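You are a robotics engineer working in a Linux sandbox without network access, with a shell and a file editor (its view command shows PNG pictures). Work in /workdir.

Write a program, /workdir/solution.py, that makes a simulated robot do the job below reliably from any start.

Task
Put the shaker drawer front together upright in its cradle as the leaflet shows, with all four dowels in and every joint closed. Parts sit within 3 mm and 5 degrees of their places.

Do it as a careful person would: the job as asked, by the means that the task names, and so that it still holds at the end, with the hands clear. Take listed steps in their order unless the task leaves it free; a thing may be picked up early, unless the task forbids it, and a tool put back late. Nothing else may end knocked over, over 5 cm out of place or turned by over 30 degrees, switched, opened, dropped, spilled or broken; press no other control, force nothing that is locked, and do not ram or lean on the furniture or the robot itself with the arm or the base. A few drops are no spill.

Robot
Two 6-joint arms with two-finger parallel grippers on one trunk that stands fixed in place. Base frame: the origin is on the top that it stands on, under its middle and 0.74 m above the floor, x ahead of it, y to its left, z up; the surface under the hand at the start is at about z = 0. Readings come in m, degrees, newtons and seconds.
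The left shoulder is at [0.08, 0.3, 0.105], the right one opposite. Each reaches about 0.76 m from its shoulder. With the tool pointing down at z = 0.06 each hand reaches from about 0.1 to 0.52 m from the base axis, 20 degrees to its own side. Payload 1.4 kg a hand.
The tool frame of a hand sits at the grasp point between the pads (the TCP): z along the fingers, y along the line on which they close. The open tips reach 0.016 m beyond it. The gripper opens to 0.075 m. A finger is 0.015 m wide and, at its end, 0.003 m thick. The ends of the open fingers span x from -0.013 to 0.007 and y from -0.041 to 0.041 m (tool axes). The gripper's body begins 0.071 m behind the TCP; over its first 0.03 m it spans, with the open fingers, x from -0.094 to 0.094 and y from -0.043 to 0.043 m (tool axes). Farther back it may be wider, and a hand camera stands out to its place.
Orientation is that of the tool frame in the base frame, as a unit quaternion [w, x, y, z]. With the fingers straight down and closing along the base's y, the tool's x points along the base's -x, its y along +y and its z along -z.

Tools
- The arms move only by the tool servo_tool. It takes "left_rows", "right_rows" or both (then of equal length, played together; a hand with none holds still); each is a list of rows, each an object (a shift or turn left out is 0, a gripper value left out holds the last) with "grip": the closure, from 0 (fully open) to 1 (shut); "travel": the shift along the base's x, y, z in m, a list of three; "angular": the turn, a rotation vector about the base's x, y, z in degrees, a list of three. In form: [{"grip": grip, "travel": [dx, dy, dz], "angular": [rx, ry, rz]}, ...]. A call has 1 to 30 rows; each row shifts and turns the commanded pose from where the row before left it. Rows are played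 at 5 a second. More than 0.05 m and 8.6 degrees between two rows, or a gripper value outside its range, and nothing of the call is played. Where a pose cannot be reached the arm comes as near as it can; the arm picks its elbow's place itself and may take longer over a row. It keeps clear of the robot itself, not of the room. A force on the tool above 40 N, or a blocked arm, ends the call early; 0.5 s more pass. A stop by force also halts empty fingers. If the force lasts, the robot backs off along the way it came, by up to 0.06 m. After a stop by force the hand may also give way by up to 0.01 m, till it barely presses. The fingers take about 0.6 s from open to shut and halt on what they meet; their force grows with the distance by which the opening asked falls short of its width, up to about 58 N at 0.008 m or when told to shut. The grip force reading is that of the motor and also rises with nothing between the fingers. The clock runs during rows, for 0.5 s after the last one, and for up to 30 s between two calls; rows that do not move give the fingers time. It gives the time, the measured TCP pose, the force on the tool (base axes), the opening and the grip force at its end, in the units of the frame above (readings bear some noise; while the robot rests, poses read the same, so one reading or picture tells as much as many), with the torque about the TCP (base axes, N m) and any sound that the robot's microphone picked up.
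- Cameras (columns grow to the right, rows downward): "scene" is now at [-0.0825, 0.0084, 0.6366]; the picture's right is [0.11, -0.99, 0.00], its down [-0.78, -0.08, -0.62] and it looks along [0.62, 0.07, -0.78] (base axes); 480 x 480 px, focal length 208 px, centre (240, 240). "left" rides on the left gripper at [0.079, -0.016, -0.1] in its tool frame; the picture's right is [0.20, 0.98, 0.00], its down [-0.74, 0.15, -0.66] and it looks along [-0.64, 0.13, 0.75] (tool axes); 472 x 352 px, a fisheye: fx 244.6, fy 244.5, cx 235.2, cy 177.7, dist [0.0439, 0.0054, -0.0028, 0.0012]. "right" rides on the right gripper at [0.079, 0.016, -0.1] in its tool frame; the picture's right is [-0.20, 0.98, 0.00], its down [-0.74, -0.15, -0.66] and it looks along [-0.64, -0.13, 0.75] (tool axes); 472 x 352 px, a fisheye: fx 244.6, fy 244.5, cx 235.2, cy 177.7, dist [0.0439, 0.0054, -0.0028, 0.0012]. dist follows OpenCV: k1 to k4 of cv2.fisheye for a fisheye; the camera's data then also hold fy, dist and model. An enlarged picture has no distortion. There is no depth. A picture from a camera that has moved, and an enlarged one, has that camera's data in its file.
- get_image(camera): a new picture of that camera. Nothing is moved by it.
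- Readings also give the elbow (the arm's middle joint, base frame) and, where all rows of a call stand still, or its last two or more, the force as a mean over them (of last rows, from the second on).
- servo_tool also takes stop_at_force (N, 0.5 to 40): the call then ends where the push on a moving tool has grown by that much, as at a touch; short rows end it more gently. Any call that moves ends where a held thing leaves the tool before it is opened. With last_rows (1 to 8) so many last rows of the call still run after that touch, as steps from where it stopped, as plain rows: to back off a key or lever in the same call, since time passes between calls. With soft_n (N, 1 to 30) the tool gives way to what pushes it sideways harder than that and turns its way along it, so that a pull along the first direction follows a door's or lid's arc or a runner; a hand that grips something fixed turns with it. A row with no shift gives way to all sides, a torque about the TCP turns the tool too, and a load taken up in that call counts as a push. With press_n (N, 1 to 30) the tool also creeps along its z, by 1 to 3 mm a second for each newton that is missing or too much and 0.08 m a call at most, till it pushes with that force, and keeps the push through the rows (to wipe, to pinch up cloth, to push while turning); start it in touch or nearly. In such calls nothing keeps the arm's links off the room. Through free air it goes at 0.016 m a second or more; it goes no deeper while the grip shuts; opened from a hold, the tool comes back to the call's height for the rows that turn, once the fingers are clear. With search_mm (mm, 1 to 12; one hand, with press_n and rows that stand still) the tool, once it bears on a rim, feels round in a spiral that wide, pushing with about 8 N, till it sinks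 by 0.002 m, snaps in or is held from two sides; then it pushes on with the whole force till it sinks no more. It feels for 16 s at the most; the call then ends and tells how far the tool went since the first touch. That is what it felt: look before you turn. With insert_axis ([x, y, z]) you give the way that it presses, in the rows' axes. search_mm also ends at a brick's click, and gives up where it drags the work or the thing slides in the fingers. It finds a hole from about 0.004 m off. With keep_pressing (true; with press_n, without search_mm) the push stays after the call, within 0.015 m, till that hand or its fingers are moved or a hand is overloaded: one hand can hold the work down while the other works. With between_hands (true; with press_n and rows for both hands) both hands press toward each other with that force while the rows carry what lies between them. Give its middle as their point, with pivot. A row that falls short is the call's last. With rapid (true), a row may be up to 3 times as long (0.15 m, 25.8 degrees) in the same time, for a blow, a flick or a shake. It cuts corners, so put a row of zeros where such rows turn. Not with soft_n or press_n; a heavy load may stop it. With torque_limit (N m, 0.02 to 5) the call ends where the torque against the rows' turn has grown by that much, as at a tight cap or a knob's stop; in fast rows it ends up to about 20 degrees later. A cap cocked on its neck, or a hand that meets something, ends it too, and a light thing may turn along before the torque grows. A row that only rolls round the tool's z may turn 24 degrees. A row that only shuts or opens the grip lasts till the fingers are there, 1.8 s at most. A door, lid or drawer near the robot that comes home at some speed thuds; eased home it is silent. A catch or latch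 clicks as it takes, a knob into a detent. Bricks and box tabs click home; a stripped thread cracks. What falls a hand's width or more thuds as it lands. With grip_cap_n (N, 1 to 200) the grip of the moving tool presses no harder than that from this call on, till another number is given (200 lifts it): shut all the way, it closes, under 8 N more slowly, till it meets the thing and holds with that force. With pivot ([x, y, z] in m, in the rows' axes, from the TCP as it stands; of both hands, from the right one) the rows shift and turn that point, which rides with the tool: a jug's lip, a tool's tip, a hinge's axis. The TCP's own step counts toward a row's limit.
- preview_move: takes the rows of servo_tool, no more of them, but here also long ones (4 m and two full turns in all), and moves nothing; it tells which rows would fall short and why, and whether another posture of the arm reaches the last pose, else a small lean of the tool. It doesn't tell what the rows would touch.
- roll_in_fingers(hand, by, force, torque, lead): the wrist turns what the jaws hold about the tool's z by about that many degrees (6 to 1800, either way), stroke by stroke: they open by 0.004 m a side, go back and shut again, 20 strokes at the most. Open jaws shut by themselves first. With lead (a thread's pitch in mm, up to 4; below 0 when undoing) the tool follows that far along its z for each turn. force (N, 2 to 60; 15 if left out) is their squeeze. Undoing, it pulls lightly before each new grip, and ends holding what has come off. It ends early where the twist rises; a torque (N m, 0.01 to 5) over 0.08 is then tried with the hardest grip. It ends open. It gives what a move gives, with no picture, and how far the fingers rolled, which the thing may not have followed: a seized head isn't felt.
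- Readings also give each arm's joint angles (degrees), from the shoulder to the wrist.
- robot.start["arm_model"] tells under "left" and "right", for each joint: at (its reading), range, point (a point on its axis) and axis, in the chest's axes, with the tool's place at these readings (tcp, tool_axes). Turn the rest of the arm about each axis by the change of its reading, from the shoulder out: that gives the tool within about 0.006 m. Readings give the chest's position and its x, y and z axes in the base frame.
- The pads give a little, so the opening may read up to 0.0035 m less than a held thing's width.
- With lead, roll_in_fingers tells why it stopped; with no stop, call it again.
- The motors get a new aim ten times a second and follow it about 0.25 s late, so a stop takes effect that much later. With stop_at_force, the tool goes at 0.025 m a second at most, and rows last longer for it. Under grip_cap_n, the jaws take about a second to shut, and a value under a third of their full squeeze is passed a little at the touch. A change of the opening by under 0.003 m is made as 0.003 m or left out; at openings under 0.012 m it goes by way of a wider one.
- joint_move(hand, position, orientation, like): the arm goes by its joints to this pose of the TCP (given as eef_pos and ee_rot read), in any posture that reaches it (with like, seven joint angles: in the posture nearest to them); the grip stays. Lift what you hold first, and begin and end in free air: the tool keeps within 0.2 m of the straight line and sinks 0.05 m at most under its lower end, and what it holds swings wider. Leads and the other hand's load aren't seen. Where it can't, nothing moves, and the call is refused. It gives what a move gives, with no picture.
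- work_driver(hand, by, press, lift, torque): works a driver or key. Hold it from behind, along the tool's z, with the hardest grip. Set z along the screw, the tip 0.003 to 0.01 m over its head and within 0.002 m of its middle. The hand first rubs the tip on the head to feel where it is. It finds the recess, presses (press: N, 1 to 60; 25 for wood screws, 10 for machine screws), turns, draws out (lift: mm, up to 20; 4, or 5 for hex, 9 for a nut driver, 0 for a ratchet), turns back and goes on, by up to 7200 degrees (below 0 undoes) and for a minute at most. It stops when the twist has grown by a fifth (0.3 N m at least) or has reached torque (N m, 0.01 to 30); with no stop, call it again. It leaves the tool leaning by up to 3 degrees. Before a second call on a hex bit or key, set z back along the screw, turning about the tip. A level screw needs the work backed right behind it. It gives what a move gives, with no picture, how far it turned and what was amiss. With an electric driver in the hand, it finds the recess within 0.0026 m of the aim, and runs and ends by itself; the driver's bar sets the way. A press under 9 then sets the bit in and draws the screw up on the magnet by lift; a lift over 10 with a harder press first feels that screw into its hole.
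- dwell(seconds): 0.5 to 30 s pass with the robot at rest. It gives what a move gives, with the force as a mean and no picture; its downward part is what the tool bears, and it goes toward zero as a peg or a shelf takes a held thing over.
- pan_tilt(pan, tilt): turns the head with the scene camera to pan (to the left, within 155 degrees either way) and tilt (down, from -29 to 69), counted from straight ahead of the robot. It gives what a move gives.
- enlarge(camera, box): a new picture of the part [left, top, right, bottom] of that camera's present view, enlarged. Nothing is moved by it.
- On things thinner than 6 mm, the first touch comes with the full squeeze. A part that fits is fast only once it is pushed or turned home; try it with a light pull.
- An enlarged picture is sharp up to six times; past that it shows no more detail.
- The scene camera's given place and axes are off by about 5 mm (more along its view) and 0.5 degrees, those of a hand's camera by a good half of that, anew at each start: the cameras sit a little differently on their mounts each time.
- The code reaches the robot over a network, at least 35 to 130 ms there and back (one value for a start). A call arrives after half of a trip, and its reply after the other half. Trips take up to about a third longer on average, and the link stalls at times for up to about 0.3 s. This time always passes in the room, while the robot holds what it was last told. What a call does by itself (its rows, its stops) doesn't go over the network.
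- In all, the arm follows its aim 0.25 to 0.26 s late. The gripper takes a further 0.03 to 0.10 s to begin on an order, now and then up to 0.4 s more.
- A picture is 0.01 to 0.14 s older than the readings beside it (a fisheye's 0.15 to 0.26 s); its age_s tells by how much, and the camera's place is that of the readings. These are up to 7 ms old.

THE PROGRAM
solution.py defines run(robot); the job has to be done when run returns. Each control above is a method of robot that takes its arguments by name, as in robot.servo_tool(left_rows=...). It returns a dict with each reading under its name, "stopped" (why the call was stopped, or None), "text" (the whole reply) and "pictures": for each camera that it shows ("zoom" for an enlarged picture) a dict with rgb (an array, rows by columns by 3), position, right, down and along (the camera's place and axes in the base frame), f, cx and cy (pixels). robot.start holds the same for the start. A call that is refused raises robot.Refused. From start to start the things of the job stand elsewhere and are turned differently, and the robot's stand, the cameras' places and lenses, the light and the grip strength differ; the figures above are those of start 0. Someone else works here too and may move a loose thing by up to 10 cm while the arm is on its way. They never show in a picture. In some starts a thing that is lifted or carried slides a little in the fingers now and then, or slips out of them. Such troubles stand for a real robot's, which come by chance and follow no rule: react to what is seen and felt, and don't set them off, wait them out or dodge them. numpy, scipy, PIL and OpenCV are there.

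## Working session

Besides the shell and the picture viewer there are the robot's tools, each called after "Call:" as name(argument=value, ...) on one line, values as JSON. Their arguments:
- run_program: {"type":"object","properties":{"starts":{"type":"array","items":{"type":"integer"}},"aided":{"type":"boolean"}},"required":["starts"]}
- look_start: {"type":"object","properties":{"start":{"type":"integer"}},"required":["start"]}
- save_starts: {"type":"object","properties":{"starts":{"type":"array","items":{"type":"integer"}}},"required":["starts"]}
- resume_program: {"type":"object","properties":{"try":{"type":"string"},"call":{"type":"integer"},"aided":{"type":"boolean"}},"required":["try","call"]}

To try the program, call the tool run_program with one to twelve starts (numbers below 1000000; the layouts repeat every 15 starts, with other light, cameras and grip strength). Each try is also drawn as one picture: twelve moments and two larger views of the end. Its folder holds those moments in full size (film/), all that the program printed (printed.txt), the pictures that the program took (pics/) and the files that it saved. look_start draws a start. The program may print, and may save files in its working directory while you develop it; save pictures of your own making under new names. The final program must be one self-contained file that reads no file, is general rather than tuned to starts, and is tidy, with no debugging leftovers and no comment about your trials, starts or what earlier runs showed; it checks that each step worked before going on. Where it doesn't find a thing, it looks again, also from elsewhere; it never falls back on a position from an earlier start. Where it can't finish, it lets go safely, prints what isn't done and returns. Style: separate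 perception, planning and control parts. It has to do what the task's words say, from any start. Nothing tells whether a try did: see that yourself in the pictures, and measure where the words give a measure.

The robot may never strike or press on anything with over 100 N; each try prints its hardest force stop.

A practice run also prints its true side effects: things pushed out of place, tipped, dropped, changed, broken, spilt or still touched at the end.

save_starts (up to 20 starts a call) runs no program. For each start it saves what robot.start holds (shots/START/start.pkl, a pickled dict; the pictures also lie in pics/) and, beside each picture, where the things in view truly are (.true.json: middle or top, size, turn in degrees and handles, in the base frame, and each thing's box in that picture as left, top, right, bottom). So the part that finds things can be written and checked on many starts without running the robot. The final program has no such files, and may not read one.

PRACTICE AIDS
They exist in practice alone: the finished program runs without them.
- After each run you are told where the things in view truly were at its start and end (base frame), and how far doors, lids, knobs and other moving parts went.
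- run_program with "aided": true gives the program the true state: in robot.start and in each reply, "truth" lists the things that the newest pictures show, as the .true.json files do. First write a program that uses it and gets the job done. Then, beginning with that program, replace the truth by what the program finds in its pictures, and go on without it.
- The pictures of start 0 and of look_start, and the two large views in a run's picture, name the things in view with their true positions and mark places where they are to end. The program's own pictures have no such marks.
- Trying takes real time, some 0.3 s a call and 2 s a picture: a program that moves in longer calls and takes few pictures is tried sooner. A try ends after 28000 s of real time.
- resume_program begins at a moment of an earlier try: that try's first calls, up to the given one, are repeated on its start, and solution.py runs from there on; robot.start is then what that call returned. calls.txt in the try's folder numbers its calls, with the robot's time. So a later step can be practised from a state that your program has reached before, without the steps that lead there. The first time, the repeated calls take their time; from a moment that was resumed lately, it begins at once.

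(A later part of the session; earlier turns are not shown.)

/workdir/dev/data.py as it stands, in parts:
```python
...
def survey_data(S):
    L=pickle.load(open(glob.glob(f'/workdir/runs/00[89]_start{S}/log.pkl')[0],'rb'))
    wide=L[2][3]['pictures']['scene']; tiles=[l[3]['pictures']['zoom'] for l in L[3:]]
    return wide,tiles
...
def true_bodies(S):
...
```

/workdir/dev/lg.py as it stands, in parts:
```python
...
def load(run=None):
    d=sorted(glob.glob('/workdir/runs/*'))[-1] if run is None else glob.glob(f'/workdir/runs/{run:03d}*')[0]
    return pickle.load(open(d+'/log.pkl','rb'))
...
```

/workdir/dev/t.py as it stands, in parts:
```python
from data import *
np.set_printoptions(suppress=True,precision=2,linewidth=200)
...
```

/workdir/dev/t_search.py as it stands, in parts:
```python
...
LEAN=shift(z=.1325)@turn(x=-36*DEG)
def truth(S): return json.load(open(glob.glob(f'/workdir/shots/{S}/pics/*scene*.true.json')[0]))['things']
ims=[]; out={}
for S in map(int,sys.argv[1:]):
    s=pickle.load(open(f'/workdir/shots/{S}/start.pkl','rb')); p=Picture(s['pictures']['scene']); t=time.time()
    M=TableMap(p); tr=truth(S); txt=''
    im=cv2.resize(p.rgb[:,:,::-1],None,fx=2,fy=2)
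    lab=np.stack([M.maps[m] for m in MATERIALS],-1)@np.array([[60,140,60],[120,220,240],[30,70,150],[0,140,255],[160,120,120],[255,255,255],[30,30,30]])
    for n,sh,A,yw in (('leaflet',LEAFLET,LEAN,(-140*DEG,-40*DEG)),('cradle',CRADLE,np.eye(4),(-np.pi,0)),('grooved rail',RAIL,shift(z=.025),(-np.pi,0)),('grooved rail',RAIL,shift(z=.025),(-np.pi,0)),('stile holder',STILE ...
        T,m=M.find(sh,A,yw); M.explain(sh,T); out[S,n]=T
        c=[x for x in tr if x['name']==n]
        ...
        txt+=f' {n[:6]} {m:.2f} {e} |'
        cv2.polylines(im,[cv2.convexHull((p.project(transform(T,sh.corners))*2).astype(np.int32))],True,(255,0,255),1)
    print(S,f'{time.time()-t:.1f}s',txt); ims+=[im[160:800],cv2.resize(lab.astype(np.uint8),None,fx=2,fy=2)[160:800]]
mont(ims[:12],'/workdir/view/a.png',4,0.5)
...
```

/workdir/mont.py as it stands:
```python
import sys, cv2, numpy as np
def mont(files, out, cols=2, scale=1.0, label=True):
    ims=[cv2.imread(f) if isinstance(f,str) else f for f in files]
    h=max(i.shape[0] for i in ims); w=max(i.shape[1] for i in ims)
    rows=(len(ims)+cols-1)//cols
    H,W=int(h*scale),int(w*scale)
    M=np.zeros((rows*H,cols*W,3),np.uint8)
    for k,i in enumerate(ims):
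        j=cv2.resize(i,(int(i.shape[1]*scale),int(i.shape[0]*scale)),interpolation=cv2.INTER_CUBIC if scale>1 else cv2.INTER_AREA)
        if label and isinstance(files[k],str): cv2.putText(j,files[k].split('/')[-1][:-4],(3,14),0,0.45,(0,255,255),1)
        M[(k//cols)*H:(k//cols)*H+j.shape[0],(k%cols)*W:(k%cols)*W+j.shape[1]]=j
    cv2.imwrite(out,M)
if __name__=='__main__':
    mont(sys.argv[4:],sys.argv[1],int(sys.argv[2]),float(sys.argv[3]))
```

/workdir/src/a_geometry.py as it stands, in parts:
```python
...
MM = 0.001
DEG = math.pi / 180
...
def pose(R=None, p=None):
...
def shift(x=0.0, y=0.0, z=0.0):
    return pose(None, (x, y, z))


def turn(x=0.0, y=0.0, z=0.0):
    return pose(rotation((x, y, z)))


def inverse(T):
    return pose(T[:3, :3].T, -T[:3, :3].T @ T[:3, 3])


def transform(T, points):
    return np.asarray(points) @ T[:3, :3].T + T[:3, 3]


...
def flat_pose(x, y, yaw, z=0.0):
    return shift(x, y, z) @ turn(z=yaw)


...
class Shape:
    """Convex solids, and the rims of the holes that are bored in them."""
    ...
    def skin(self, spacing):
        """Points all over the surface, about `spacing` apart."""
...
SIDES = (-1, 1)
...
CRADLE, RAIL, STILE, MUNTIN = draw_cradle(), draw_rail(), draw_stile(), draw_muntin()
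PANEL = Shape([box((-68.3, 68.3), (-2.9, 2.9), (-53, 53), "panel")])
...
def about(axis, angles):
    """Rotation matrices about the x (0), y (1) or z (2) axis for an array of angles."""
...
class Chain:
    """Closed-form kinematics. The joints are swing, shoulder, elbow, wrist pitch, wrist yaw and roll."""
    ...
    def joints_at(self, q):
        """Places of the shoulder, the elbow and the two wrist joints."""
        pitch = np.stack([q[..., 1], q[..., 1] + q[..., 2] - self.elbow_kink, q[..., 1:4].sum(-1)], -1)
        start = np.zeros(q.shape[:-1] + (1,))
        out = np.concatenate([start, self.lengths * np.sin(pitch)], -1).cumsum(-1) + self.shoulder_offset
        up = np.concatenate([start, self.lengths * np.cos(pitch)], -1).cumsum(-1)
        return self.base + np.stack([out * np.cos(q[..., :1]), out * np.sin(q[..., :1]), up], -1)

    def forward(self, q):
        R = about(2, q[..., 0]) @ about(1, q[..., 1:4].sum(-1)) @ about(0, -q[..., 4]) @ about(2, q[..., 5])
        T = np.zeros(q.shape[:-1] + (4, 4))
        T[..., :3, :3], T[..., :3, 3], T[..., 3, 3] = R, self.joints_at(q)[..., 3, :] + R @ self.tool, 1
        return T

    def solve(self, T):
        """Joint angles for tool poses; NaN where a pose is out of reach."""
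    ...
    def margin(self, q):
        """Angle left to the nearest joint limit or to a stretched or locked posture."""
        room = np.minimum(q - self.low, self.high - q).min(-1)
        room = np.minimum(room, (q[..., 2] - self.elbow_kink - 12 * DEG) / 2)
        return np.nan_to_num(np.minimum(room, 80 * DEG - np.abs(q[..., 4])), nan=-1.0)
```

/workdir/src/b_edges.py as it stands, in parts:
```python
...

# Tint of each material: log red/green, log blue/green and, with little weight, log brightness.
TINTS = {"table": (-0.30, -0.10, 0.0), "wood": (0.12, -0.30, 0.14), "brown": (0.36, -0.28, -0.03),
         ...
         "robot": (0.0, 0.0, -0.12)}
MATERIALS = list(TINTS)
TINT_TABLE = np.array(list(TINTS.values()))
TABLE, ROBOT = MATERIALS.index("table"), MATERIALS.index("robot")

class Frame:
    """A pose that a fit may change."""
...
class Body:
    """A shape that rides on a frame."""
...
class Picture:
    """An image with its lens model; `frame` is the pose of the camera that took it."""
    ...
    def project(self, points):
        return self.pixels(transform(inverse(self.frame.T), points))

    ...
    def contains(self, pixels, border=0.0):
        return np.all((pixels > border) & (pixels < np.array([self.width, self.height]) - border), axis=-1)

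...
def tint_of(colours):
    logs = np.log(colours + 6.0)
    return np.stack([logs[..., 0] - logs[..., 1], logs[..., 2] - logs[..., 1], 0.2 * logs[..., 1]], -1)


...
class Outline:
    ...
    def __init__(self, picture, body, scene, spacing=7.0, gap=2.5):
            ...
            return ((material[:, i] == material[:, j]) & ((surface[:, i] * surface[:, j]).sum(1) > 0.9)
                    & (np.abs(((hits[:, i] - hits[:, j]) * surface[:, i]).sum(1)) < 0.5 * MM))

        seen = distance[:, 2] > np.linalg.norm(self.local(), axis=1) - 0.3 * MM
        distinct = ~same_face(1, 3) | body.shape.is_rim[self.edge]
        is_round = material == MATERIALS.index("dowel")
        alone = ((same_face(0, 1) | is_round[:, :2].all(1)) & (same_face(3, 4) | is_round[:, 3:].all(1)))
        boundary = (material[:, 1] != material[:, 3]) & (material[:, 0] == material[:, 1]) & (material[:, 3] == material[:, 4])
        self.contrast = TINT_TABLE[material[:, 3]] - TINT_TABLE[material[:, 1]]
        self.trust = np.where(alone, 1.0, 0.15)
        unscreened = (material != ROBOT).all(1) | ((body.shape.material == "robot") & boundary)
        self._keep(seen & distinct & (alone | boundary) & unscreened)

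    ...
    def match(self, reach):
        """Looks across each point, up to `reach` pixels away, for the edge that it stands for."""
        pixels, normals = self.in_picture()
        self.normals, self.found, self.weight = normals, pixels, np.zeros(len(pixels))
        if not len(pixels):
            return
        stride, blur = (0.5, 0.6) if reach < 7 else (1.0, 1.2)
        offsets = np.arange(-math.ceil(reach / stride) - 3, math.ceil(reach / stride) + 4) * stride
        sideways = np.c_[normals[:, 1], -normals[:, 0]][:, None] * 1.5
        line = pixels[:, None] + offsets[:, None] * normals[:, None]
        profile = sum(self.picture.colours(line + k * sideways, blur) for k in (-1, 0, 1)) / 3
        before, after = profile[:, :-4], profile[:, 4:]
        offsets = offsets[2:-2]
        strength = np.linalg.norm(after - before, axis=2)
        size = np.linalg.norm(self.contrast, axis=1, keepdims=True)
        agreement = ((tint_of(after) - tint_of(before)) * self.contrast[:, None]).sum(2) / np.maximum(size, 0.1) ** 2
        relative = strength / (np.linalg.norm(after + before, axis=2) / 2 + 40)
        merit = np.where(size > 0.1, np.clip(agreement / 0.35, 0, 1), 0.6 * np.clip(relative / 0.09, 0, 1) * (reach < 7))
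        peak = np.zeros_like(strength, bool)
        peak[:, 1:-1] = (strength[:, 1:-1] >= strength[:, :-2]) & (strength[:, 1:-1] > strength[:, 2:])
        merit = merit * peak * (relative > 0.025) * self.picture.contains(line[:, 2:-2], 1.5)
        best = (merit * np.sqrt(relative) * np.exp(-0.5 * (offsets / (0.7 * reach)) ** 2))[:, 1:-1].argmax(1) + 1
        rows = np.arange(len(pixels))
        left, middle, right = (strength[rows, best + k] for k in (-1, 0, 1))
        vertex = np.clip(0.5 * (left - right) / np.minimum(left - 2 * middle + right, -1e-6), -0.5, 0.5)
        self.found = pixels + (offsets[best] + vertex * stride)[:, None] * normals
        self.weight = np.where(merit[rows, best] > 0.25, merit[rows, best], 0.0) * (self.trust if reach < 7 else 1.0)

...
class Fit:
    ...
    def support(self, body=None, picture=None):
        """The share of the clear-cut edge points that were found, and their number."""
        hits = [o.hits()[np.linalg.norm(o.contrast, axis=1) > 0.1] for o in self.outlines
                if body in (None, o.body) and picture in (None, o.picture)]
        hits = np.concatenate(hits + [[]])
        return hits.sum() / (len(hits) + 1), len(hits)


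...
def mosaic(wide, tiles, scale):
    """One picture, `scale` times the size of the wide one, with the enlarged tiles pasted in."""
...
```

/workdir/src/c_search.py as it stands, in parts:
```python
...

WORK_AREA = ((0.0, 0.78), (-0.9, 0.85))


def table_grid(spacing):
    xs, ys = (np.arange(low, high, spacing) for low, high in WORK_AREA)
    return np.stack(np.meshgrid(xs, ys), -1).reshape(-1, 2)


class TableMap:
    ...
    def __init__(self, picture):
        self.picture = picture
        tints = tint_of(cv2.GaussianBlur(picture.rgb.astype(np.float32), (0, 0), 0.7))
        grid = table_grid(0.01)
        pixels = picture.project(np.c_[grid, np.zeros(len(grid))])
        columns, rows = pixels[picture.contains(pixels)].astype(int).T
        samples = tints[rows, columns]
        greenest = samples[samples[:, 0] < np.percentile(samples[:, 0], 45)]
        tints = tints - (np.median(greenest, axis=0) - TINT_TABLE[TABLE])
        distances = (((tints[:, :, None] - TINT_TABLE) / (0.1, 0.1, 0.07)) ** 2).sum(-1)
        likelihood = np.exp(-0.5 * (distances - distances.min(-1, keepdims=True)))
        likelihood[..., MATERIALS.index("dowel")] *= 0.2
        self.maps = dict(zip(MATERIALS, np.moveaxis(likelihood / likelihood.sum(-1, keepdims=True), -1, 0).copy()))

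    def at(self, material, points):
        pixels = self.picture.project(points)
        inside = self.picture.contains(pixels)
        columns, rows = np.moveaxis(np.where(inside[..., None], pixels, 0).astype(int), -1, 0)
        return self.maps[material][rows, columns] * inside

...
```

```bash
cd /workdir; python - <<'E'
import re
s=open('src/b_edges.py').read()
a=s.index('# Tint of each'); b=s.index('MATERIALS =')
s=s[:a]+'''# A tint is log red/green, log blue/green and, with little weight, log brightness. These are the
# tints of each material's upright and level faces, less that of the table.
TINTS = {"table": ((0.0, 0.0, -0.08), (0.0, 0.0, 0.0)),
         "wood": ((0.28, -0.17, 0.0), (0.21, -0.05, 0.12)),
         "brown": ((0.38, -0.18, -0.14), (0.38, -0.13, -0.03)),
         "dowel": ((0.49, -0.36, -0.06), (0.42, -0.27, 0.08)),
         "panel": ((0.18, 0.06, -0.04), (0.17, 0.06, 0.05)),
         "paper": ((0.16, 0.06, 0.06), (0.16, 0.06, 0.11)),
         "robot": ((0.17, 0.08, -0.2), (0.17, 0.08, -0.15))}
'''+s[b:]
s=s.replace("self.contrast = TINT_TABLE[material[:, 3]] - TINT_TABLE[material[:, 1]]","""tints = TINT_TABLE[material, (surface[..., 2] > 0.6).astype(int)]
        self.contrast = (tints[:, 3] - tints[:, 1]) * (material[:, 3] != material[:, 1])[:, None]""")
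s=s.replace("np.maximum(size, 0.1) ** 2","np.maximum(size, CLEAR_CUT) ** 2").replace("np.where(size > 0.1,","np.where(size > CLEAR_CUT,").replace("axis=1) > 0.1","axis=1) > CLEAR_CUT")
s=s.replace('''TABLE, ROBOT =''','''CLEAR_CUT = 0.09  # the least change of tint by which an edge is known from a shadow
TABLE, ROBOT =''')
open('src/b_edges.py','w').write(s)
s=open('src/c_search.py').read()
a=s.index('        tints = tint_of(cv2'); b=s.index('    def at(')
s=s[:a]+'''        tints = tint_of(cv2.GaussianBlur(picture.rgb.astype(np.float32), (0, 0), 1.0))
        grid = table_grid(0.01)
        pixels = picture.project(np.c_[grid, np.zeros(len(grid))])
        columns, rows = pixels[picture.contains(pixels)].astype(int).T
        samples = tints[rows, columns]
        tints -= np.median(samples[samples[:, 0] < np.percentile(samples[:, 0], 20) + 0.06], axis=0)
        distances = np.array([np.min([(((tints - tint) / TINT_SPREAD) ** 2).sum(-1) for tint in pair], axis=0)
                              for pair in TINT_TABLE.astype(np.float32)])
        likelihood = np.exp(-0.5 * (distances - distances.min(0)))
        self.maps = dict(zip(MATERIALS, likelihood / likelihood.sum(0)))
        self.maps["panel"] = self.maps["paper"] = self.maps["panel"] + self.maps["paper"]

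'''+s[b:]
s=s.replace('''-0.9, 0.85))
''','''-0.9, 0.85))
TINT_SPREAD = np.array([0.04, 0.05, 0.06], np.float32)
''')
open('src/c_search.py','w').write(s)
s=open('dev/t_search.py').read()
s=s.replace("s=pickle.load(open(f'/workdir/shots/{S}/start.pkl','rb')); p=Picture(s['pictures']['scene'])","p=Picture(mosaic(*survey_data(S),3))").replace("def truth(S): return json.load(open(glob.glob(f'/workdir/shots/{S}/pics/*scene*.true.json')[0]))['things']","from data import *")
s=s.replace("fx=2,fy=2","fx=2/3,fy=2/3").replace("corners))*2)","corners))*2/3)").replace("np.stack([M.maps[m] for m in MATERIALS],-1)@","np.stack([M.maps[m]*(m!='paper') for m in MATERIALS],-1)@")
open('dev/t_search.py','w').write(s)
E
cd dev; python t_search.py $(seq 0 14)
```

```text
0 11.5s  leafle 0.57 9/2 | cradle 0.60 0.371,0.059,-89 | groove 0.89 12/1 | groove 0.65 12/1 | stile  0.85 16/3 | panel  0.58 134/-4 | dowel  0.48 183/-70 |
1 10.3s  leafle 0.56 2/-2 | cradle 0.60 0.358,0.068,-89 | groove 0.83 5/-1 | groove 0.69 3/0 | stile  0.86 6/4 | panel  0.44 255/5 | dowel  0.67 174/-2 |
2 11.7s  leafle 0.55 7/2 | cradle 0.61 0.309,0.042,-91 | groove 0.81 11/1 | groove 0.69 8/0 | stile  0.72 13/1 | panel  0.59 3/7 | dowel  0.94 7/-1 |
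3 8.6s  leafle 0.55 0.467,-0.243,-92 | cradle 0.67 0.267,-0.240,-89 | groove 0.83 6/-1 | groove 0.65 10/-0 | stile  0.86 5/-3 | panel  0.57 111/28 | dowel  0.63 162/75 |
4 10.7s  leafle 0.50 5/0 | cradle 0.61 0.379,0.063,-90 | groove 0.83 9/-2 | groove 0.71 7/-2 | stile  0.67 6/-3 | panel  0.44 42/2 | dowel  0.88 6/-4 |
5 8.9s  leafle 0.53 4/1 | cradle 0.59 0.374,0.065,-90 | groove 0.78 3/-0 | groove 0.71 13/-1 | stile  0.77 5/-1 | panel  0.49 136/26 | dowel  0.47 166/59 |
6 9.7s  leafle 0.56 4/1 | cradle 0.59 0.377,0.069,-89 | groove 0.79 3/-0 | groove 0.58 7/-1 | stile  0.74 10/1 | panel  0.47 292/41 | dowel  0.70 218/-41 |
7 7.0s  leafle 0.51 0.587,-0.213,-98 | cradle 0.71 0.392,-0.231,-90 | groove 0.87 11/-0 | groove 0.75 12/-1 | stile  0.86 21/-2 | panel  0.59 20/1 | dowel  0.96 21/-2 |
8 9.7s  leafle 0.56 9/2 | cradle 0.59 0.383,0.068,-89 | groove 0.90 7/0 | groove 0.53 436/-87 | stile  0.73 3/1 | panel  0.53 8/2 | dowel  0.91 13/-0 |
9 8.0s  leafle 0.52 8/0 | cradle 0.60 0.386,0.065,-89 | groove 0.85 4/-0 | groove 0.78 6/-1 | stile  0.79 2/3 | panel  0.60 10/5 | dowel  0.91 9/-1 |
10 8.5s  leafle 0.55 2/2 | cradle 0.59 0.378,0.059,-89 | groove 0.85 7/-0 | groove 0.76 5/0 | stile  0.80 11/3 | panel  0.47 208/38 | dowel  0.69 142/-33 |
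11 11.6s  leafle 0.54 6/2 | cradle 0.63 0.386,0.063,-89 | groove 0.75 2/1 | groove 0.52 403/84 | stile  0.75 10/1 | panel  0.57 89/-6 | dowel  0.38 508/62 |
12 13.6s  leafle 0.59 8/0 | cradle 0.60 0.372,0.060,-90 | groove 0.72 7/-0 | groove 0.52 393/84 | stile  0.77 7/-2 | panel  0.59 196/1 | dowel  0.67 113/1 |
13 12.7s  leafle 0.54 14/2 | cradle 0.59 0.303,0.045,-92 | groove 0.87 6/-0 | groove 0.66 9/1 | stile  0.77 15/3 | panel  0.66 13/0 | dowel  0.93 14/0 |
14 11.8s  leafle 0.50 6/-0 | cradle 0.63 0.383,0.066,-89 | groove 0.90 5/1 | groove 0.71 1/-0 | stile  0.73 7/-1 | panel  0.55 8/-1 | dowel  0.82 8/-4 |
```

View /workdir/view/a.png

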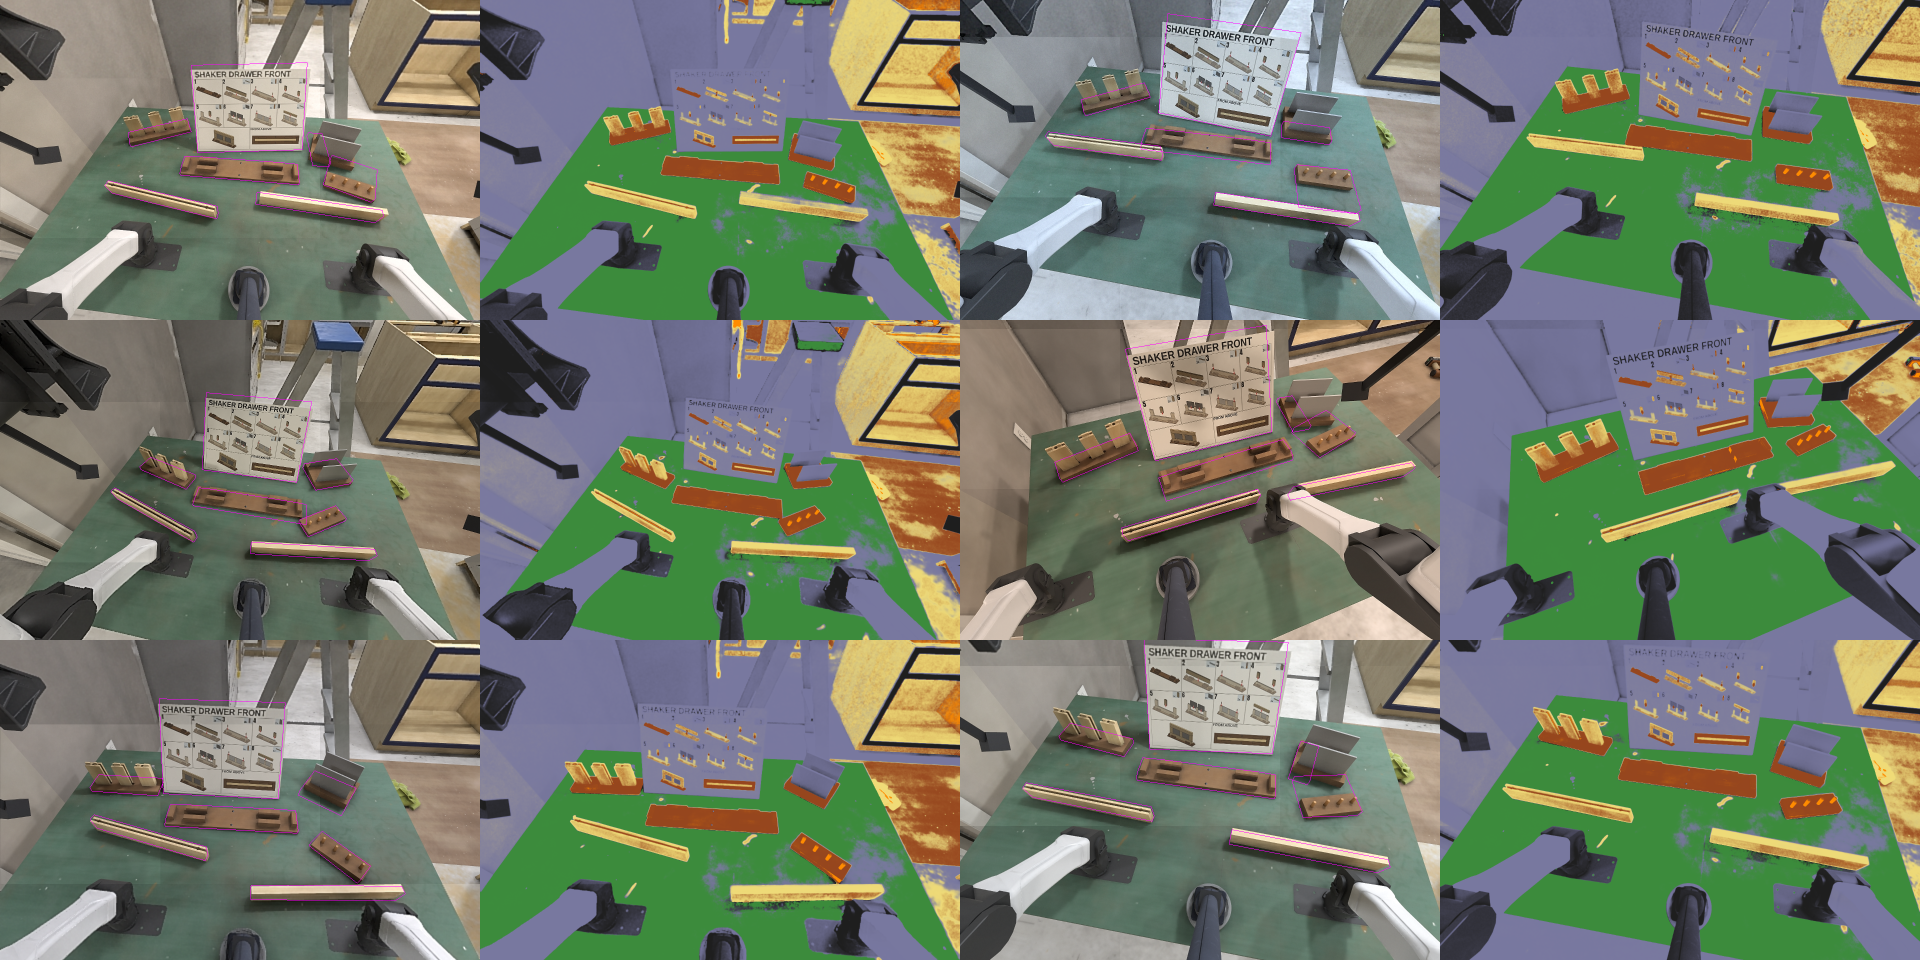

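```bash
cd /workdir; cat > src/c_search.py <<'E'
from b_edges import *
# ======================================================================================
# Perception: searching the table for things whose place is not known
# ======================================================================================

WORK_AREA = np.array([[-0.3, -1.1], [0.95, 1.1]])
TINT_SPREAD = np.array([0.04, 0.05, 0.06], np.float32)


def grid_over(area, spacing):
    xs, ys = (np.arange(low, high, spacing) for low, high in area.T)
    return np.stack(np.meshgrid(xs, ys, indexing="ij"), -1)


class TableMap:
    """How likely each pixel of an overview is to show each material, and how far the table reaches."""

    def __init__(self, picture):
        self.picture = picture
        tints = tint_of(cv2.GaussianBlur(picture.rgb.astype(np.float32), (0, 0), 1.0))
        grid = grid_over(WORK_AREA, 0.01)
        grid = np.dstack([grid, np.zeros(grid.shape[:2])])
        samples = self._lookup(tints, grid[(grid[..., 0] > 0.1) & (np.abs(grid[..., 1]) < 0.5)], np.nan)
        tints -= np.median(samples[samples[:, 0] < np.nanpercentile(samples[:, 0], 20) + 0.06], axis=0)
        distances = np.array([np.min([(((tints - tint) / TINT_SPREAD) ** 2).sum(-1) for tint in pair], axis=0)
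                              for pair in TINT_TABLE.astype(np.float32)])
        distances[TABLE] *= 0.4
        likelihood = np.exp(-0.5 * (distances - distances.min(0)))
        self.maps = dict(zip(MATERIALS, likelihood / likelihood.sum(0)))
        self.maps["panel"] = self.maps["paper"] = self.maps["panel"] + self.maps["paper"]
        patches, _ = ndimage.label(ndimage.binary_opening(self.at("table", grid) > 0.5, np.ones((3, 3))))
        top = grid[patches == np.bincount(patches[patches > 0]).argmax()][:, :2]
        self.table = np.array([top.min(0), top.max(0)])

    def _lookup(self, image, points, outside):
        pixels = self.picture.project(points)
        inside = self.picture.contains(pixels)
        columns, rows = np.moveaxis(np.where(inside[..., None], pixels, 0).astype(int), -1, 0)
        values = image[rows, columns]
        values[~inside] = outside
        return values

    def at(self, material, points):
        return self._lookup(self.maps[material], points, 0.0)

    def explain(self, shape, T):
        """Takes the pixels of a known thing out of the search."""
        outline = cv2.convexHull((self.picture.project(transform(T, shape.corners)) - 0.5).round().astype(np.int32))
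        for material, likelihood in self.maps.items():
            if material != "table":
                cv2.fillConvexPoly(likelihood, outline, 0.0)

    def merits(self, shape, attitude, places):
        """How well the box around a shape matches the picture at each (x, y, yaw), from 0 to 1."""
        middle, half = (shape.low + shape.high) / 2, (shape.high - shape.low) / 2
        signs, faces, lengths = [], [], []
        for axis, a, b in itertools.product(range(3), SIDES, SIDES):
            count = 1 + int(half[axis] / 0.035)
            for along in (np.arange(count) + 0.5) / count * 2 - 1:
                signs.append(np.roll([along, a, b], axis))
                faces.append(((axis + 1) % 3 + 3 * (a > 0), (axis + 2) % 3 + 3 * (b > 0)))
                lengths.append(half[axis] / count)
        signs, faces = np.array(signs), np.array(faces)
        yaws = about(2, places[:, 2])
        R = yaws @ attitude[:3, :3]
        centres = yaws @ transform(attitude, middle) + places * [1, 1, 0]
        eye = np.einsum("nji,nj->ni", R, self.picture.frame.T[:3, 3] - centres)
        facing = np.c_[eye < -half, eye > half]
        weights = (facing[:, faces[:, 0]] != facing[:, faces[:, 1]]) * lengths

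        def seen(material, points):
            return self.at(material, centres[:, None] + points @ R.transpose(0, 2, 1))

        inner, outer = signs * np.maximum(half - 4 * MM, 0.3 * half), signs * (half + 6 * MM)
        rim = seen(shape.material, inner) * (1 - seen(shape.material, outer)) * (0.4 + 0.6 * seen("table", outer))
        filled = seen(shape.material, inner[::3] * 0.5).mean(1)
        return 0.8 * (rim * weights).sum(1) / weights.sum(1) + 0.2 * filled

    def find(self, shape, attitude, contents=(), yaws=(-math.pi, 0.0)):
        """The best pose on the table, and its merit, for a shape that rests in the given attitude.

        `contents` lists what stands in it, as shapes with their poses in the shape's axes."""
        def merits_of(places):
            own = np.concatenate([self.merits(shape, attitude, chunk)
                                  for chunk in np.array_split(places, len(places) // 4000 + 1)])
            best = np.argsort(-own)[:3000]
            if contents:
                held = np.mean([self.merits(part, attitude @ at, places[best]) for part, at in contents], axis=0)
                return places[best], np.sqrt(own[best] * held)
            return places[best], own[best]

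        size = np.linalg.norm(shape.high - shape.low)
        spacing, turn_step = np.clip(size / 25, 3 * MM, 12 * MM), min(0.025 / size, 15 * DEG)
        grid = grid_over(self.table + [[0.03], [-0.03]], spacing).reshape(-1, 2)
        middle = np.c_[grid, np.full(len(grid), transform(attitude, (shape.low + shape.high) / 2)[2])]
        likely = sum(self.at(material, middle) for material in {shape.material, *(p.material for p, _ in contents)})
        grid = grid[likely > 0.4]
        if not len(grid):
            return attitude, 0.0
        places, merits = merits_of(np.vstack([np.c_[grid, np.full(len(grid), yaw)]
                                              for yaw in np.arange(*yaws, turn_step)]))
        steps = np.array(list(itertools.product((-1, 0, 1), repeat=3))) * (spacing, spacing, turn_step)
        for scale in (0.5, 0.3, 0.15):
            places, merits = merits_of((places[np.argsort(-merits)[:25], None] + scale * steps).reshape(-1, 3))
        return flat_pose(*places[merits.argmax()]) @ attitude, merits.max()
E
python - <<'E'
s=open('/workdir/dev/t_search.py').read()
s=s.replace("T,m=M.find(sh,A,yw); M.explain(sh,T);","""C={'stile holder':[(STILE,shift(-.085,0,.064)),(MUNTIN,shift(0,0,.064)),(STILE,shift(.085,0,.064))],'panel holder':[(PANEL,shift(0,e*.042,.06)) for e in SIDES],'dowel holder':[]}.get(n,[])
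        T,m=M.find(sh,A,C,yw); M.explain(sh,T); [M.explain(a,T@b) for a,b in C];""").replace("f'{time.time()-t:.1f}s'","f'{time.time()-t:.1f}s',M.table.round(2).ravel()")
open('/workdir/dev/t_search.py','w').write(s)
E
cd dev; python t_search.py $(seq 0 14)
```

```text
0 4.9s [-0.19 -0.59  0.71  0.65]  leafle 0.58 7/2 | cradle 0.60 0.374,0.059,-88 | groove 0.94 12/1 | groove 0.74 7/-1 | stile  0.64 16/4 | panel  0.50 6/3 | dowel  0.96 6/1 |
1 4.2s [-0.08 -0.55  0.71  0.65]  leafle 0.56 2/-2 | cradle 0.59 0.358,0.074,-89 | groove 0.88 5/-0 | groove 0.83 1/-0 | stile  0.65 7/4 | panel  0.52 9/3 | dowel  0.95 4/5 |
2 4.9s [-0.21 -0.59  0.65  0.64]  leafle 0.54 6/2 | cradle 0.60 0.308,0.044,-91 | groove 0.86 10/0 | groove 0.83 8/0 | stile  0.57 13/1 | panel  0.47 7/5 | dowel  0.95 7/0 |
3 4.4s [-0.24 -0.85  0.62  0.36]  leafle 0.56 0.464,-0.244,-92 | cradle 0.67 0.278,-0.246,-90 | groove 0.82 6/-1 | groove 0.66 15/-0 | stile  0.62 8/-0 | panel  0.54 8/1 | dowel  0.98 17/-0 |
4 4.6s [-0.08 -0.59  0.71  0.66]  leafle 0.50 3/1 | cradle 0.59 0.378,0.064,-89 | groove 0.89 4/-1 | groove 0.87 8/-1 | stile  0.57 6/-1 | panel  0.42 2/1 | dowel  0.96 5/4 |
5 4.7s [-0.08 -0.57  0.71  0.65]  leafle 0.54 4/1 | cradle 0.59 0.374,0.066,-91 | groove 0.84 5/-1 | groove 0.82 13/-1 | stile  0.62 6/-1 | panel  0.50 7/1 | dowel  0.98 8/2 |
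6 4.4s [-0.08 -0.57  0.71  0.65]  leafle 0.55 3/1 | cradle 0.59 0.376,0.070,-89 | groove 0.87 4/-0 | groove 0.80 9/0 | stile  0.57 5/1 | panel  0.43 11/-0 | dowel  0.97 5/-1 |
7 3.5s [-0.07 -0.46  0.74  0.37]  leafle 0.51 0.588,-0.212,-98 | cradle 0.72 0.392,-0.232,-90 | groove 0.80 14/-1 | groove 0.61 38/0 | stile  0.64 21/0 | panel  0.13 920/70 | dowel  0.12 542/-22 |
8 4.8s [-0.07 -0.59  0.72  0.65]  leafle 0.58 9/2 | cradle 0.59 0.382,0.070,-89 | groove 0.92 6/1 | groove 0.55 11/3 | stile  0.58 5/0 | panel  0.48 8/1 | dowel  0.96 12/2 |
9 4.8s [-0.07 -0.57  0.72  0.66]  leafle 0.52 8/-0 | cradle 0.59 0.381,0.070,-90 | groove 0.91 4/0 | groove 0.90 6/-1 | stile  0.67 4/3 | panel  0.47 7/5 | dowel  0.97 3/4 |
10 7.3s [-0.3  -0.58  0.72  0.64]  leafle 0.56 1/3 | cradle 0.59 0.379,0.060,-90 | groove 0.91 11/-0 | groove 0.89 9/-1 | stile  0.65 10/3 | panel  0.46 8/1 | dowel  0.98 11/1 |
11 5.0s [-0.08 -0.59  0.73  0.66]  leafle 0.54 5/1 | cradle 0.62 0.387,0.064,-89 | groove 0.84 2/1 | groove 0.73 3/1 | stile  0.59 11/1 | panel  0.52 9/3 | dowel  0.81 14/1 |
12 4.9s [-0.16 -0.6   0.71  0.65]  leafle 0.60 7/0 | cradle 0.59 0.372,0.062,-90 | groove 0.75 7/-0 | groove 0.72 12/-0 | stile  0.61 10/-0 | panel  0.52 9/1 | dowel  0.97 8/-0 |
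13 5.0s [-0.19 -0.43  0.55  0.65]  leafle 0.53 12/1 | cradle 0.59 0.316,0.063,-90 | groove 0.92 10/0 | groove 0.81 7/-1 | stile  0.65 14/2 | panel  0.58 12/3 | dowel  0.97 14/-1 |
14 7.8s [-0.26 -0.58  0.73  0.66]  leafle 0.50 14/-0 | cradle 0.61 0.386,0.066,-89 | groove 0.95 5/0 | groove 0.78 5/-0 | stile  0.61 4/-0 | panel  0.46 10/7 | dowel  0.91 9/-4 |
```

```bash
cd /workdir; python - <<'E'
s=open('src/c_search.py').read()
s=s.replace("top = grid[patches == np.bincount(patches[patches > 0]).argmax()][:, :2]","top = grid[(patches > 0) & (np.bincount(patches.ravel())[patches] > 60)][:, :2]")
open('src/c_search.py','w').write(s)
E
cat > src/d_space.py <<'E'
from c_search import *
# ======================================================================================
# Planning: free space and paths through it
# ======================================================================================

PARKED = np.radians([0, -35, 95, 15, 0, 0])
LINKS = [Shape([box((-r, r), (-r, r), (-r, length + r), "robot")]) for r, length in ((42, 264), (38, 252), (45, 74))]
ARM_FOOT = Shape([box((-48, 48), (-48, 48), (0, 140), "robot"), box((-40, 40), (-100, 100), (0, 8), "robot")])
POLE = Shape([box((-25, 25), (-25, 25), (0, 700), "robot"), box((-50, 50), (-50, 50), (0, 60), "robot")])
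CAMERA = Shape([box((-15, 15), (-15, 15), (-15, 15), "robot")])
STALK = Shape([box((-15, 70), (-22, 22), (-135, -92), "robot")])
NOTICED = 0.04  # clearances beyond this are all alike


def gripper_bodies(frame, opening, offset):
    """The gripper as bodies on a frame; `offset` is the tool's pose in that frame."""
    return [Body("finger", FINGERS[side], frame, offset @ shift(y=side * opening / 2)) for side in SIDES] + [
        Body("palm", PALM, frame, offset)]


def link_bodies(chain, q):
    """The links of an arm between its foot and its gripper."""
    pitches = (q[1], q[1] + q[2] - chain.elbow_kink, q[1:4].sum())
    return [Body("link", shape, Frame(pose(about(2, q[0]) @ about(1, pitch), place)))
            for shape, pitch, place in zip(LINKS, pitches, chain.joints_at(q))]


def tool_spheres(opening, camera):
    """Centres and radii of spheres that cover the gripper, in the tool's axes."""
    fingers = np.vstack([FINGERS[side].skin(0.012) + [0, side * opening / 2, 0] for side in SIDES])
    palm = np.array(list(itertools.product((-75, -40, -5), (-28, 0, 28), (-85,)))) * MM
    motor = np.array([(-44, 0, z) for z in (-115, -145)]) * MM
    stalk = np.linspace(motor[1], camera, 6)[2:-1]
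    groups = ((fingers, np.clip(-0.08 * fingers[:, 2], 1 * MM, 4 * MM)), (palm, 0.026), (motor, 0.038),
              (stalk, 0.013), (camera[None], 0.022))
    return np.vstack([g for g, _ in groups]), np.concatenate([np.broadcast_to(r, len(g)) for g, r in groups])


class Space:
    """Tells how clear one arm, with its gripper and load, is of the things around it."""

    def __init__(self, chain, spheres, bodies, table):
        self.chain, self.table = chain, table
        self.centres, self.radii = spheres
        self.bodies = []
        for body in bodies:
            corners = transform(body.T, body.shape.corners)
            boxes = [(s.centre, s.half) for s in body.shape.solids]
            self.bodies.append((corners.min(0), corners.max(0), inverse(body.T), *map(np.array, zip(*boxes))))

    def _gaps(self, centres, radii, table_top=True):
        """The least gap to the things for each row of spheres."""
        gaps = np.minimum(centres[..., 2] - radii, NOTICED) if table_top else np.full(centres.shape[:2], NOTICED)
        beyond = np.maximum(self.table[0, 1] - centres[..., 1], centres[..., 1] - self.table[1, 1])
        gaps = np.minimum(gaps, 0.08 - beyond - radii)
        flat, reach = centres.reshape(-1, 3), np.broadcast_to(radii, gaps.shape).reshape(-1)
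        low, high, gaps = flat - (reach + NOTICED)[:, None], flat + (reach + NOTICED)[:, None], gaps.reshape(-1)
        lowest, highest = low.min(0), high.max(0)
        for body_low, body_high, to_body, middles, halves in self.bodies:
            if (lowest < body_high).all() and (highest > body_low).all():
                near = np.flatnonzero((low < body_high).all(1) & (high > body_low).all(1))
                out = np.abs(transform(to_body, flat[near])[:, None] - middles) - halves
                distance = np.linalg.norm(np.maximum(out, 0), axis=2) + np.minimum(out.max(2), 0)
                gaps[near] = np.minimum(gaps[near], distance.min(1) - reach[near])
        return gaps.reshape(centres.shape[:2]).min(1)

    def clearance(self, q):
        """The least gap in each of the postures q."""
        T, joints = self.chain.forward(q), self.chain.joints_at(q)
        tool = self.centres @ T[:, :3, :3].transpose(0, 2, 1) + T[:, None, :3, 3]
        share = np.linspace(0, 1, 7)[:, None]
        arm = np.concatenate([joints[:, i, None] * (1 - share) + joints[:, i + 1, None] * share for i in (0, 1)], 1)
        outward = (about(2, q[:, 0]) @ about(1, q[:, 1:4].sum(1)))[:, :, 0]
        wrist = np.stack([joints[:, 3], joints[:, 3] - 0.06 * outward], 1)
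        foot = np.broadcast_to(self.chain.base * np.array([[1, 1, 0.3], [1, 1, 0.8]]), (len(q), 2, 3))
        own = np.concatenate([foot, arm[:, :11]], 1)
        squares = (tool ** 2).sum(2)[:, :, None] + (own ** 2).sum(2)[:, None] - 2 * tool @ own.transpose(0, 2, 1)
        to_own = (np.sqrt(np.maximum(squares.min(2), 0)) - self.radii).min(1) - 0.048
        return np.minimum.reduce([to_own, self._gaps(tool, self.radii),
                                  self._gaps(np.concatenate([arm[:, 3:], wrist], 1), 0.045)])


def joint_line(a, b, step=2 * DEG):
    return np.linspace(a, b, 2 + int(np.abs(b - a).max() / step))


class PathFinder:
    """Joint paths that keep a wide berth, except near their ends, where less may be all there is."""

    def __init__(self, space, start, goal, berth):
        self.space, self.chain, self.ends, self.berth = space, space.chain, np.array([start, goal]), berth
        self.end_gaps = np.minimum(space.clearance(self.ends), berth) - 3 * MM
        self.end_margins = np.minimum(self.chain.margin(self.ends), 2 * DEG) - 0.5 * DEG
        self.random = np.random.default_rng(0)

    def is_free(self, a, b):
        q = joint_line(a, b)
        away = np.abs(q[:, None] - self.ends).max(2)
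        if (self.chain.margin(q) < self.end_margins.min()).any():
            return False
        wrists = self.chain.joints_at(q)[:, 3] - self.chain.base
        if (wrists[:, 0] * np.cos(q[:, 0]) + wrists[:, 1] * np.sin(q[:, 0]) < 0.06).any():
            return False
        needed = np.minimum((self.end_gaps + 0.05 * away).min(1), self.berth)
        return all((self.space.clearance(q[part]) >= needed[part]).all()
                   for part in (slice(2, None, 4), slice(None)) if len(q[part]))

    def find(self, tries=400):
        """Grows a tree of postures from either end until they meet. None if they do not."""
        start, goal = self.ends
        if self.is_free(start, goal):
            return [start, goal]
        for via in self._raised_routes():
            route = [start, *via, goal]
            if all(self.is_free(a, b) for a, b in zip(route, route[1:])):
                return self._shortened(route)
        trees = [[(end, None)] for end in self.ends]
        for attempt in range(tries):
            near = self.ends[attempt % 2] + self.random.normal(0, 0.1 + 0.5 * self.random.random(), 6)
            tip = self._grow(trees[attempt % 2], np.clip(near, self.chain.low, self.chain.high), 25 * DEG)
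            joined = tip and self._grow(trees[1 - attempt % 2], tip[0], math.inf)
            if joined:
                first, second = (tip, joined) if attempt % 2 == 0 else (joined, tip)
                return self._shortened(self._branch(first)[::-1] + self._branch(second)[1:])
        return None

    def _raised_routes(self):
        for lift in (10, 20, 35):
            yield [np.clip(q + np.radians([0, -lift, 0, 0, 0, 0]), self.chain.low, self.chain.high) for q in self.ends]

    def _grow(self, tree, toward, stride):
        parent = min(tree, key=lambda node: np.linalg.norm(node[0] - toward))
        q = parent[0] + (toward - parent[0]) * min(1.0, stride / max(np.abs(toward - parent[0]).max(), 1e-9))
        if not self.is_free(parent[0], q):
            return None
        tree.append((q, parent))
        return tree[-1]

    @staticmethod
    def _branch(node):
        postures = []
        while node:
            postures.append(node[0])
            node = node[1]
        return postures

    def _shortened(self, route):
        kept = [0]
        while kept[-1] < len(route) - 1:
            kept.append(next(i for i in range(len(route) - 1, kept[-1], -1)
                             if i == kept[-1] + 1 or self.is_free(route[kept[-1]], route[i])))
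        return [route[i] for i in kept]
E
cat > dev/feas.py <<'E'
from data import *
from d_space import *
found=pickle.load(open('/workdir/dev/search.pkl','rb'))
st=pickle.load(open('/workdir/shots/1/start.pkl','rb'))
CH={h:Chain(st['arm_model'][h],np.array([0,0,.105])) for h in HANDS}
CAM={'left':np.array([.079,-.016,-.1]),'right':np.array([.079,.016,-.1])}
def G(x,z,psi,th): return shift(x*MM,0,z*MM)@turn(z=psi*DEG)@turn(y=np.pi-th*DEG)
TH=np.arange(-20,76,5)
def cands(sh):
    if sh is RAIL: c=[(x,z,p,t,19) for x in range(-80,81,20) for z in (13,) for p in(0,180) for t in TH]
    if sh is DOWEL: c=[(0,14,p,t,10) for p in range(0,360,10) for t in TH]
    if sh is STILE: c=[(0,30,p,t,19) for p in(0,180) for t in TH]+[(0,30,p,t,50) for p in(90,270) for t in TH]
    if sh is MUNTIN: c=[(0,30,p,t,19) for p in(0,180) for t in TH]+[(0,30,p,t,40) for p in(90,270) for t in TH]
    if sh is PANEL: c=[(x,40,p,t,6) for x in (-40,-20,0,20,40) for p in(0,180) for t in TH]
    return np.array(c),np.array([G(*k[:4]) for k in c])
def world(S):
    B=true_bodies(S); C=found[S,'cradle']; C=flat_pose(C[0,3],C[1,3],-np.pi/2)
    if not any(b.shape is LEAFLET for b in B): B.append(Body('leaflet',LEAFLET,Frame(found[S,'leaflet'])))
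    B.append(Body('cradle',CRADLE,Frame(C))); B.append(Body('pole',POLE,Frame(shift(-.1))))
    return B,C
def study(B,C,part,Qs,lift,pre,table):
    c,Gs=cands(part.shape); res=[]
    P=part.T
    if P[2,2]<0: Gs=turn(x=np.pi)@Gs
    for h in HANDS:
        ch=CH[h]; o='right' if h=='left' else 'left'
        obs=[b for b in B if b is not part]+[Body('foot',ARM_FOOT,Frame(pose(None,CH[o].base*[1,1,0])))]
        okp={};
        for Q in Qs:
            Ts=np.stack([P@Gs,shift(z=lift)@P@Gs,Q@Gs,shift(z=pre)@Q@Gs],1); q=ch.solve(Ts); m=ch.margin(q)
            for i in np.flatnonzero(m.min(1)>3*DEG):
                sp=Space(ch,tool_spheres(c[i,4]*MM+.014,CAM[h]),obs,table); g=sp.clearance(q[i]).min()
                if g>.002: res.append((h[0],int(c[i,0]),int(c[i,2]),int(c[i,3]),int(m[i].min()/DEG),int(g*1000)))
                if part.shape is DOWEL and len(res)>400: break
    return res
def show(r):
    if not r: return 'NONE'
    o=''
    for h in 'lr':
        x=[a for a in r if a[0]==h]
        if x: b=min(x,key=lambda a:abs(a[3]-5)+abs(a[1])/4-min(a[4],10)); o+=f'{h}:n{len(x)} x{b[1]} psi{b[2]} th{b[3]} m{b[4]} g{b[5]} '
    return o
if __name__=='__main__':
  for S in map(int,sys.argv[1:]):
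    B,C=world(S); table=np.array([[-.2,C[1,3]-.65],[.72,C[1,3]+.59]]); F=CRADLE_FLOOR*MM; Z=turn(z=np.pi)
    rails=sorted([b for b in B if b.shape is RAIL],key=lambda b:-b.T[2,2]); get=lambda sh:sorted([b for b in B if b.shape is sh],key=lambda b:-b.T[1,3])
    dw=get(DOWEL); stl=get(STILE); pn=sorted(get(PANEL),key=lambda b:b.T[0,3]); print('==',S,C[:2,3].round(2),len(dw))
    while len(dw)<4: dw.append(Body('d',DOWEL,Frame(dw[0].T)))
    def do(n,p,Qs,lift,pre):
        print('  ',n,show(study(B,C,p,[C@Q for Q in Qs],lift,pre,table))); p.frame.T=C@Qs[0]
    rot=lambda T:[T@turn(z=a*DEG) for a in range(0,360,30)]
    do('rail',rails[0],[shift(z=F+.025),shift(z=F+.025)@Z],.04,.035)
    do('dowL',dw[0],rot(shift(-.165,0,F+.05)),.03,.03); do('dowR',dw[2],rot(shift(.165,0,F+.05)),.03,.03)
    do('stiL',stl[0],[shift(-.165,0,F+.095)],.025,.035); do('stiR',stl[1],[shift(.165,0,F+.095)@Z],.025,.035)
    do('munt',get(MUNTIN)[0],[shift(0,0,F+.095),shift(0,0,F+.095)@Z],.025,.025)
    do('panL',pn[0],[shift(-.08,0,F+.094),shift(-.08,0,F+.094)@Z],.035,.115); do('panR',pn[1],[shift(.08,0,F+.094),shift(.08,0,F+.094)@Z],.035,.115)
    do('dowL',dw[1],rot(shift(-.165,0,F+.14)),.03,.035); do('dowR',dw[3],rot(shift(.165,0,F+.14)),.03,.035)
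    X=turn(x=np.pi); do('top',rails[1],[shift(z=F+.165)@X,shift(z=F+.165)@Z@X],.04,.03)
E
cd dev; python t_search.py $(seq 0 14) | cut -c1-45; time python feas.py 0 1 3 7 13
```

```text
0 7.4s [-0.19 -0.59  0.71  0.65]  leafle 0.58
1 7.1s [-0.23 -0.55  0.71  0.65]  leafle 0.56
2 6.2s [-0.21 -0.59  0.65  0.64]  leafle 0.54
3 8.1s [-0.24 -1.04  0.81  0.36]  leafle 0.56
4 4.6s [-0.08 -0.59  0.72  0.66]  leafle 0.50
5 5.2s [-0.23 -0.57  0.71  0.65]  leafle 0.54
6 5.2s [-0.19 -0.57  0.71  0.65]  leafle 0.55
7 7.0s [-0.23 -0.84  0.74  0.37]  leafle 0.50
8 5.3s [-0.07 -0.59  0.72  0.65]  leafle 0.58
9 7.3s [-0.21 -0.57  0.72  0.66]  leafle 0.52
10 10.8s [-0.3  -0.82  0.86  0.64]  leafle 0.
11 5.0s [-0.08 -0.59  0.73  0.66]  leafle 0.5
12 5.2s [-0.16 -0.6   0.71  0.65]  leafle 0.6
13 4.6s [-0.19 -0.58  0.65  0.65]  leafle 0.5
14 6.9s [-0.26 -0.58  0.73  0.66]  leafle 0.5
== 0 [0.37 0.06] 4
   rail l:n183 x0 psi0 th5 m15 g26 r:n14 x0 psi180 th45 m8 g9 
   dowL l:n29 x0 psi300 th50 m11 g4 r:n17 x0 psi110 th45 m9 g3 
   dowR r:n403 x0 psi10 th5 m10 g2 
   stiL l:n12 x0 psi90 th20 m6 g22 
   stiR l:n7 x0 psi270 th45 m8 g16 
   munt l:n11 x0 psi90 th25 m11 g40 
   panL r:n6 x0 psi180 th60 m12 g4 
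   panR NONE
   dowL l:n3 x0 psi300 th55 m8 g3 r:n4 x0 psi90 th55 m9 g3 
   dowR r:n176 x0 psi100 th20 m7 g2 
   top l:n41 x0 psi0 th30 m3 g22 r:n31 x0 psi180 th40 m9 g23 
== 1 [0.36 0.07] 4
   rail l:n211 x0 psi0 th5 m14 g26 
   dowL l:n135 x0 psi290 th40 m10 g2 r:n45 x0 psi60 th45 m8 g3 
   dowR l:n12 x0 psi290 th55 m5 g4 r:n392 x0 psi20 th5 m12 g2 
   stiL l:n12 x0 psi90 th20 m11 g22 
   stiR l:n9 x0 psi270 th40 m9 g21 
   munt l:n12 x0 psi90 th20 m6 g40 
   panL NONE
   panR NONE
   dowL l:n16 x0 psi290 th50 m12 g3 r:n4 x0 psi60 th55 m7 g3 
   dowR r:n180 x0 psi70 th20 m8 g2 
   top l:n47 x0 psi0 th30 m5 g22 r:n17 x0 psi180 th40 m10 g4 
== 3 [ 0.27 -0.24] 2
   rail l:n26 x-40 psi0 th30 m10 g26 r:n189 x0 psi180 th5 m22 g26 
   dowL r:n401 x0 psi40 th5 m14 g2 
   dowR r:n401 x0 psi40 th5 m14 g2 
   stiL l:n21 x0 psi0 th20 m9 g40 r:n3 x0 psi90 th65 m8 g22 
   stiR r:n9 x0 psi270 th35 m11 g21 
   munt r:n7 x0 psi90 th45 m5 g33 
   panL NONE
   panR NONE
   dowL r:n258 x0 psi40 th15 m7 g2 
   dowR r:n160 x0 psi20 th15 m4 g2 
   top r:n6 x80 psi0 th30 m3 g23 
== 7 [ 0.39 -0.23] 2
   rail r:n200 x0 psi180 th5 m20 g26 
   dowL r:n401 x0 psi60 th5 m9 g2 
   dowR r:n402 x0 psi60 th5 m16 g2 
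   stiL l:n18 x0 psi0 th35 m9 g40 r:n3 x0 psi90 th65 m9 g22 
   stiR r:n7 x0 psi270 th45 m5 g21 
   munt r:n5 x0 psi90 th55 m11 g40 
   panL NONE
   panR NONE
   dowL r:n151 x0 psi40 th25 m11 g2 
   dowR r:n109 x0 psi20 th20 m3 g2 
   top r:n3 x80 psi0 th45 m3 g24 
== 13 [0.32 0.06] 3
   rail l:n178 x0 psi0 th5 m12 g20 r:n6 x40 psi180 th45 m11 g11 
   dowL l:n401 x0 psi310 th25 m11 g2 r:n6 x0 psi0 th40 m10 g2 
   dowR l:n41 x0 psi280 th40 m10 g2 r:n362 x0 psi20 th5 m14 g2 
   stiL l:n13 x0 psi90 th15 m9 g22 
   stiR l:n9 x0 psi270 th35 m5 g21 
   munt l:n14 x0 psi90 th15 m12 g40 
   panL r:n10 x0 psi0 th50 m8 g6 
   panR r:n3 x20 psi0 th35 m3 g4 
   dowL l:n32 x0 psi290 th30 m7 g2 r:n9 x0 psi90 th50 m8 g3 
   dowR l:n88 x0 psi320 th30 m8 g2 r:n181 x0 psi130 th15 m5 g2 
   top l:n48 x0 psi0 th25 m5 g22 r:n12 x-40 psi180 th35 m6 g6 
real	0m33.361s
user	0m33.406s
sys	0m0.100s
```

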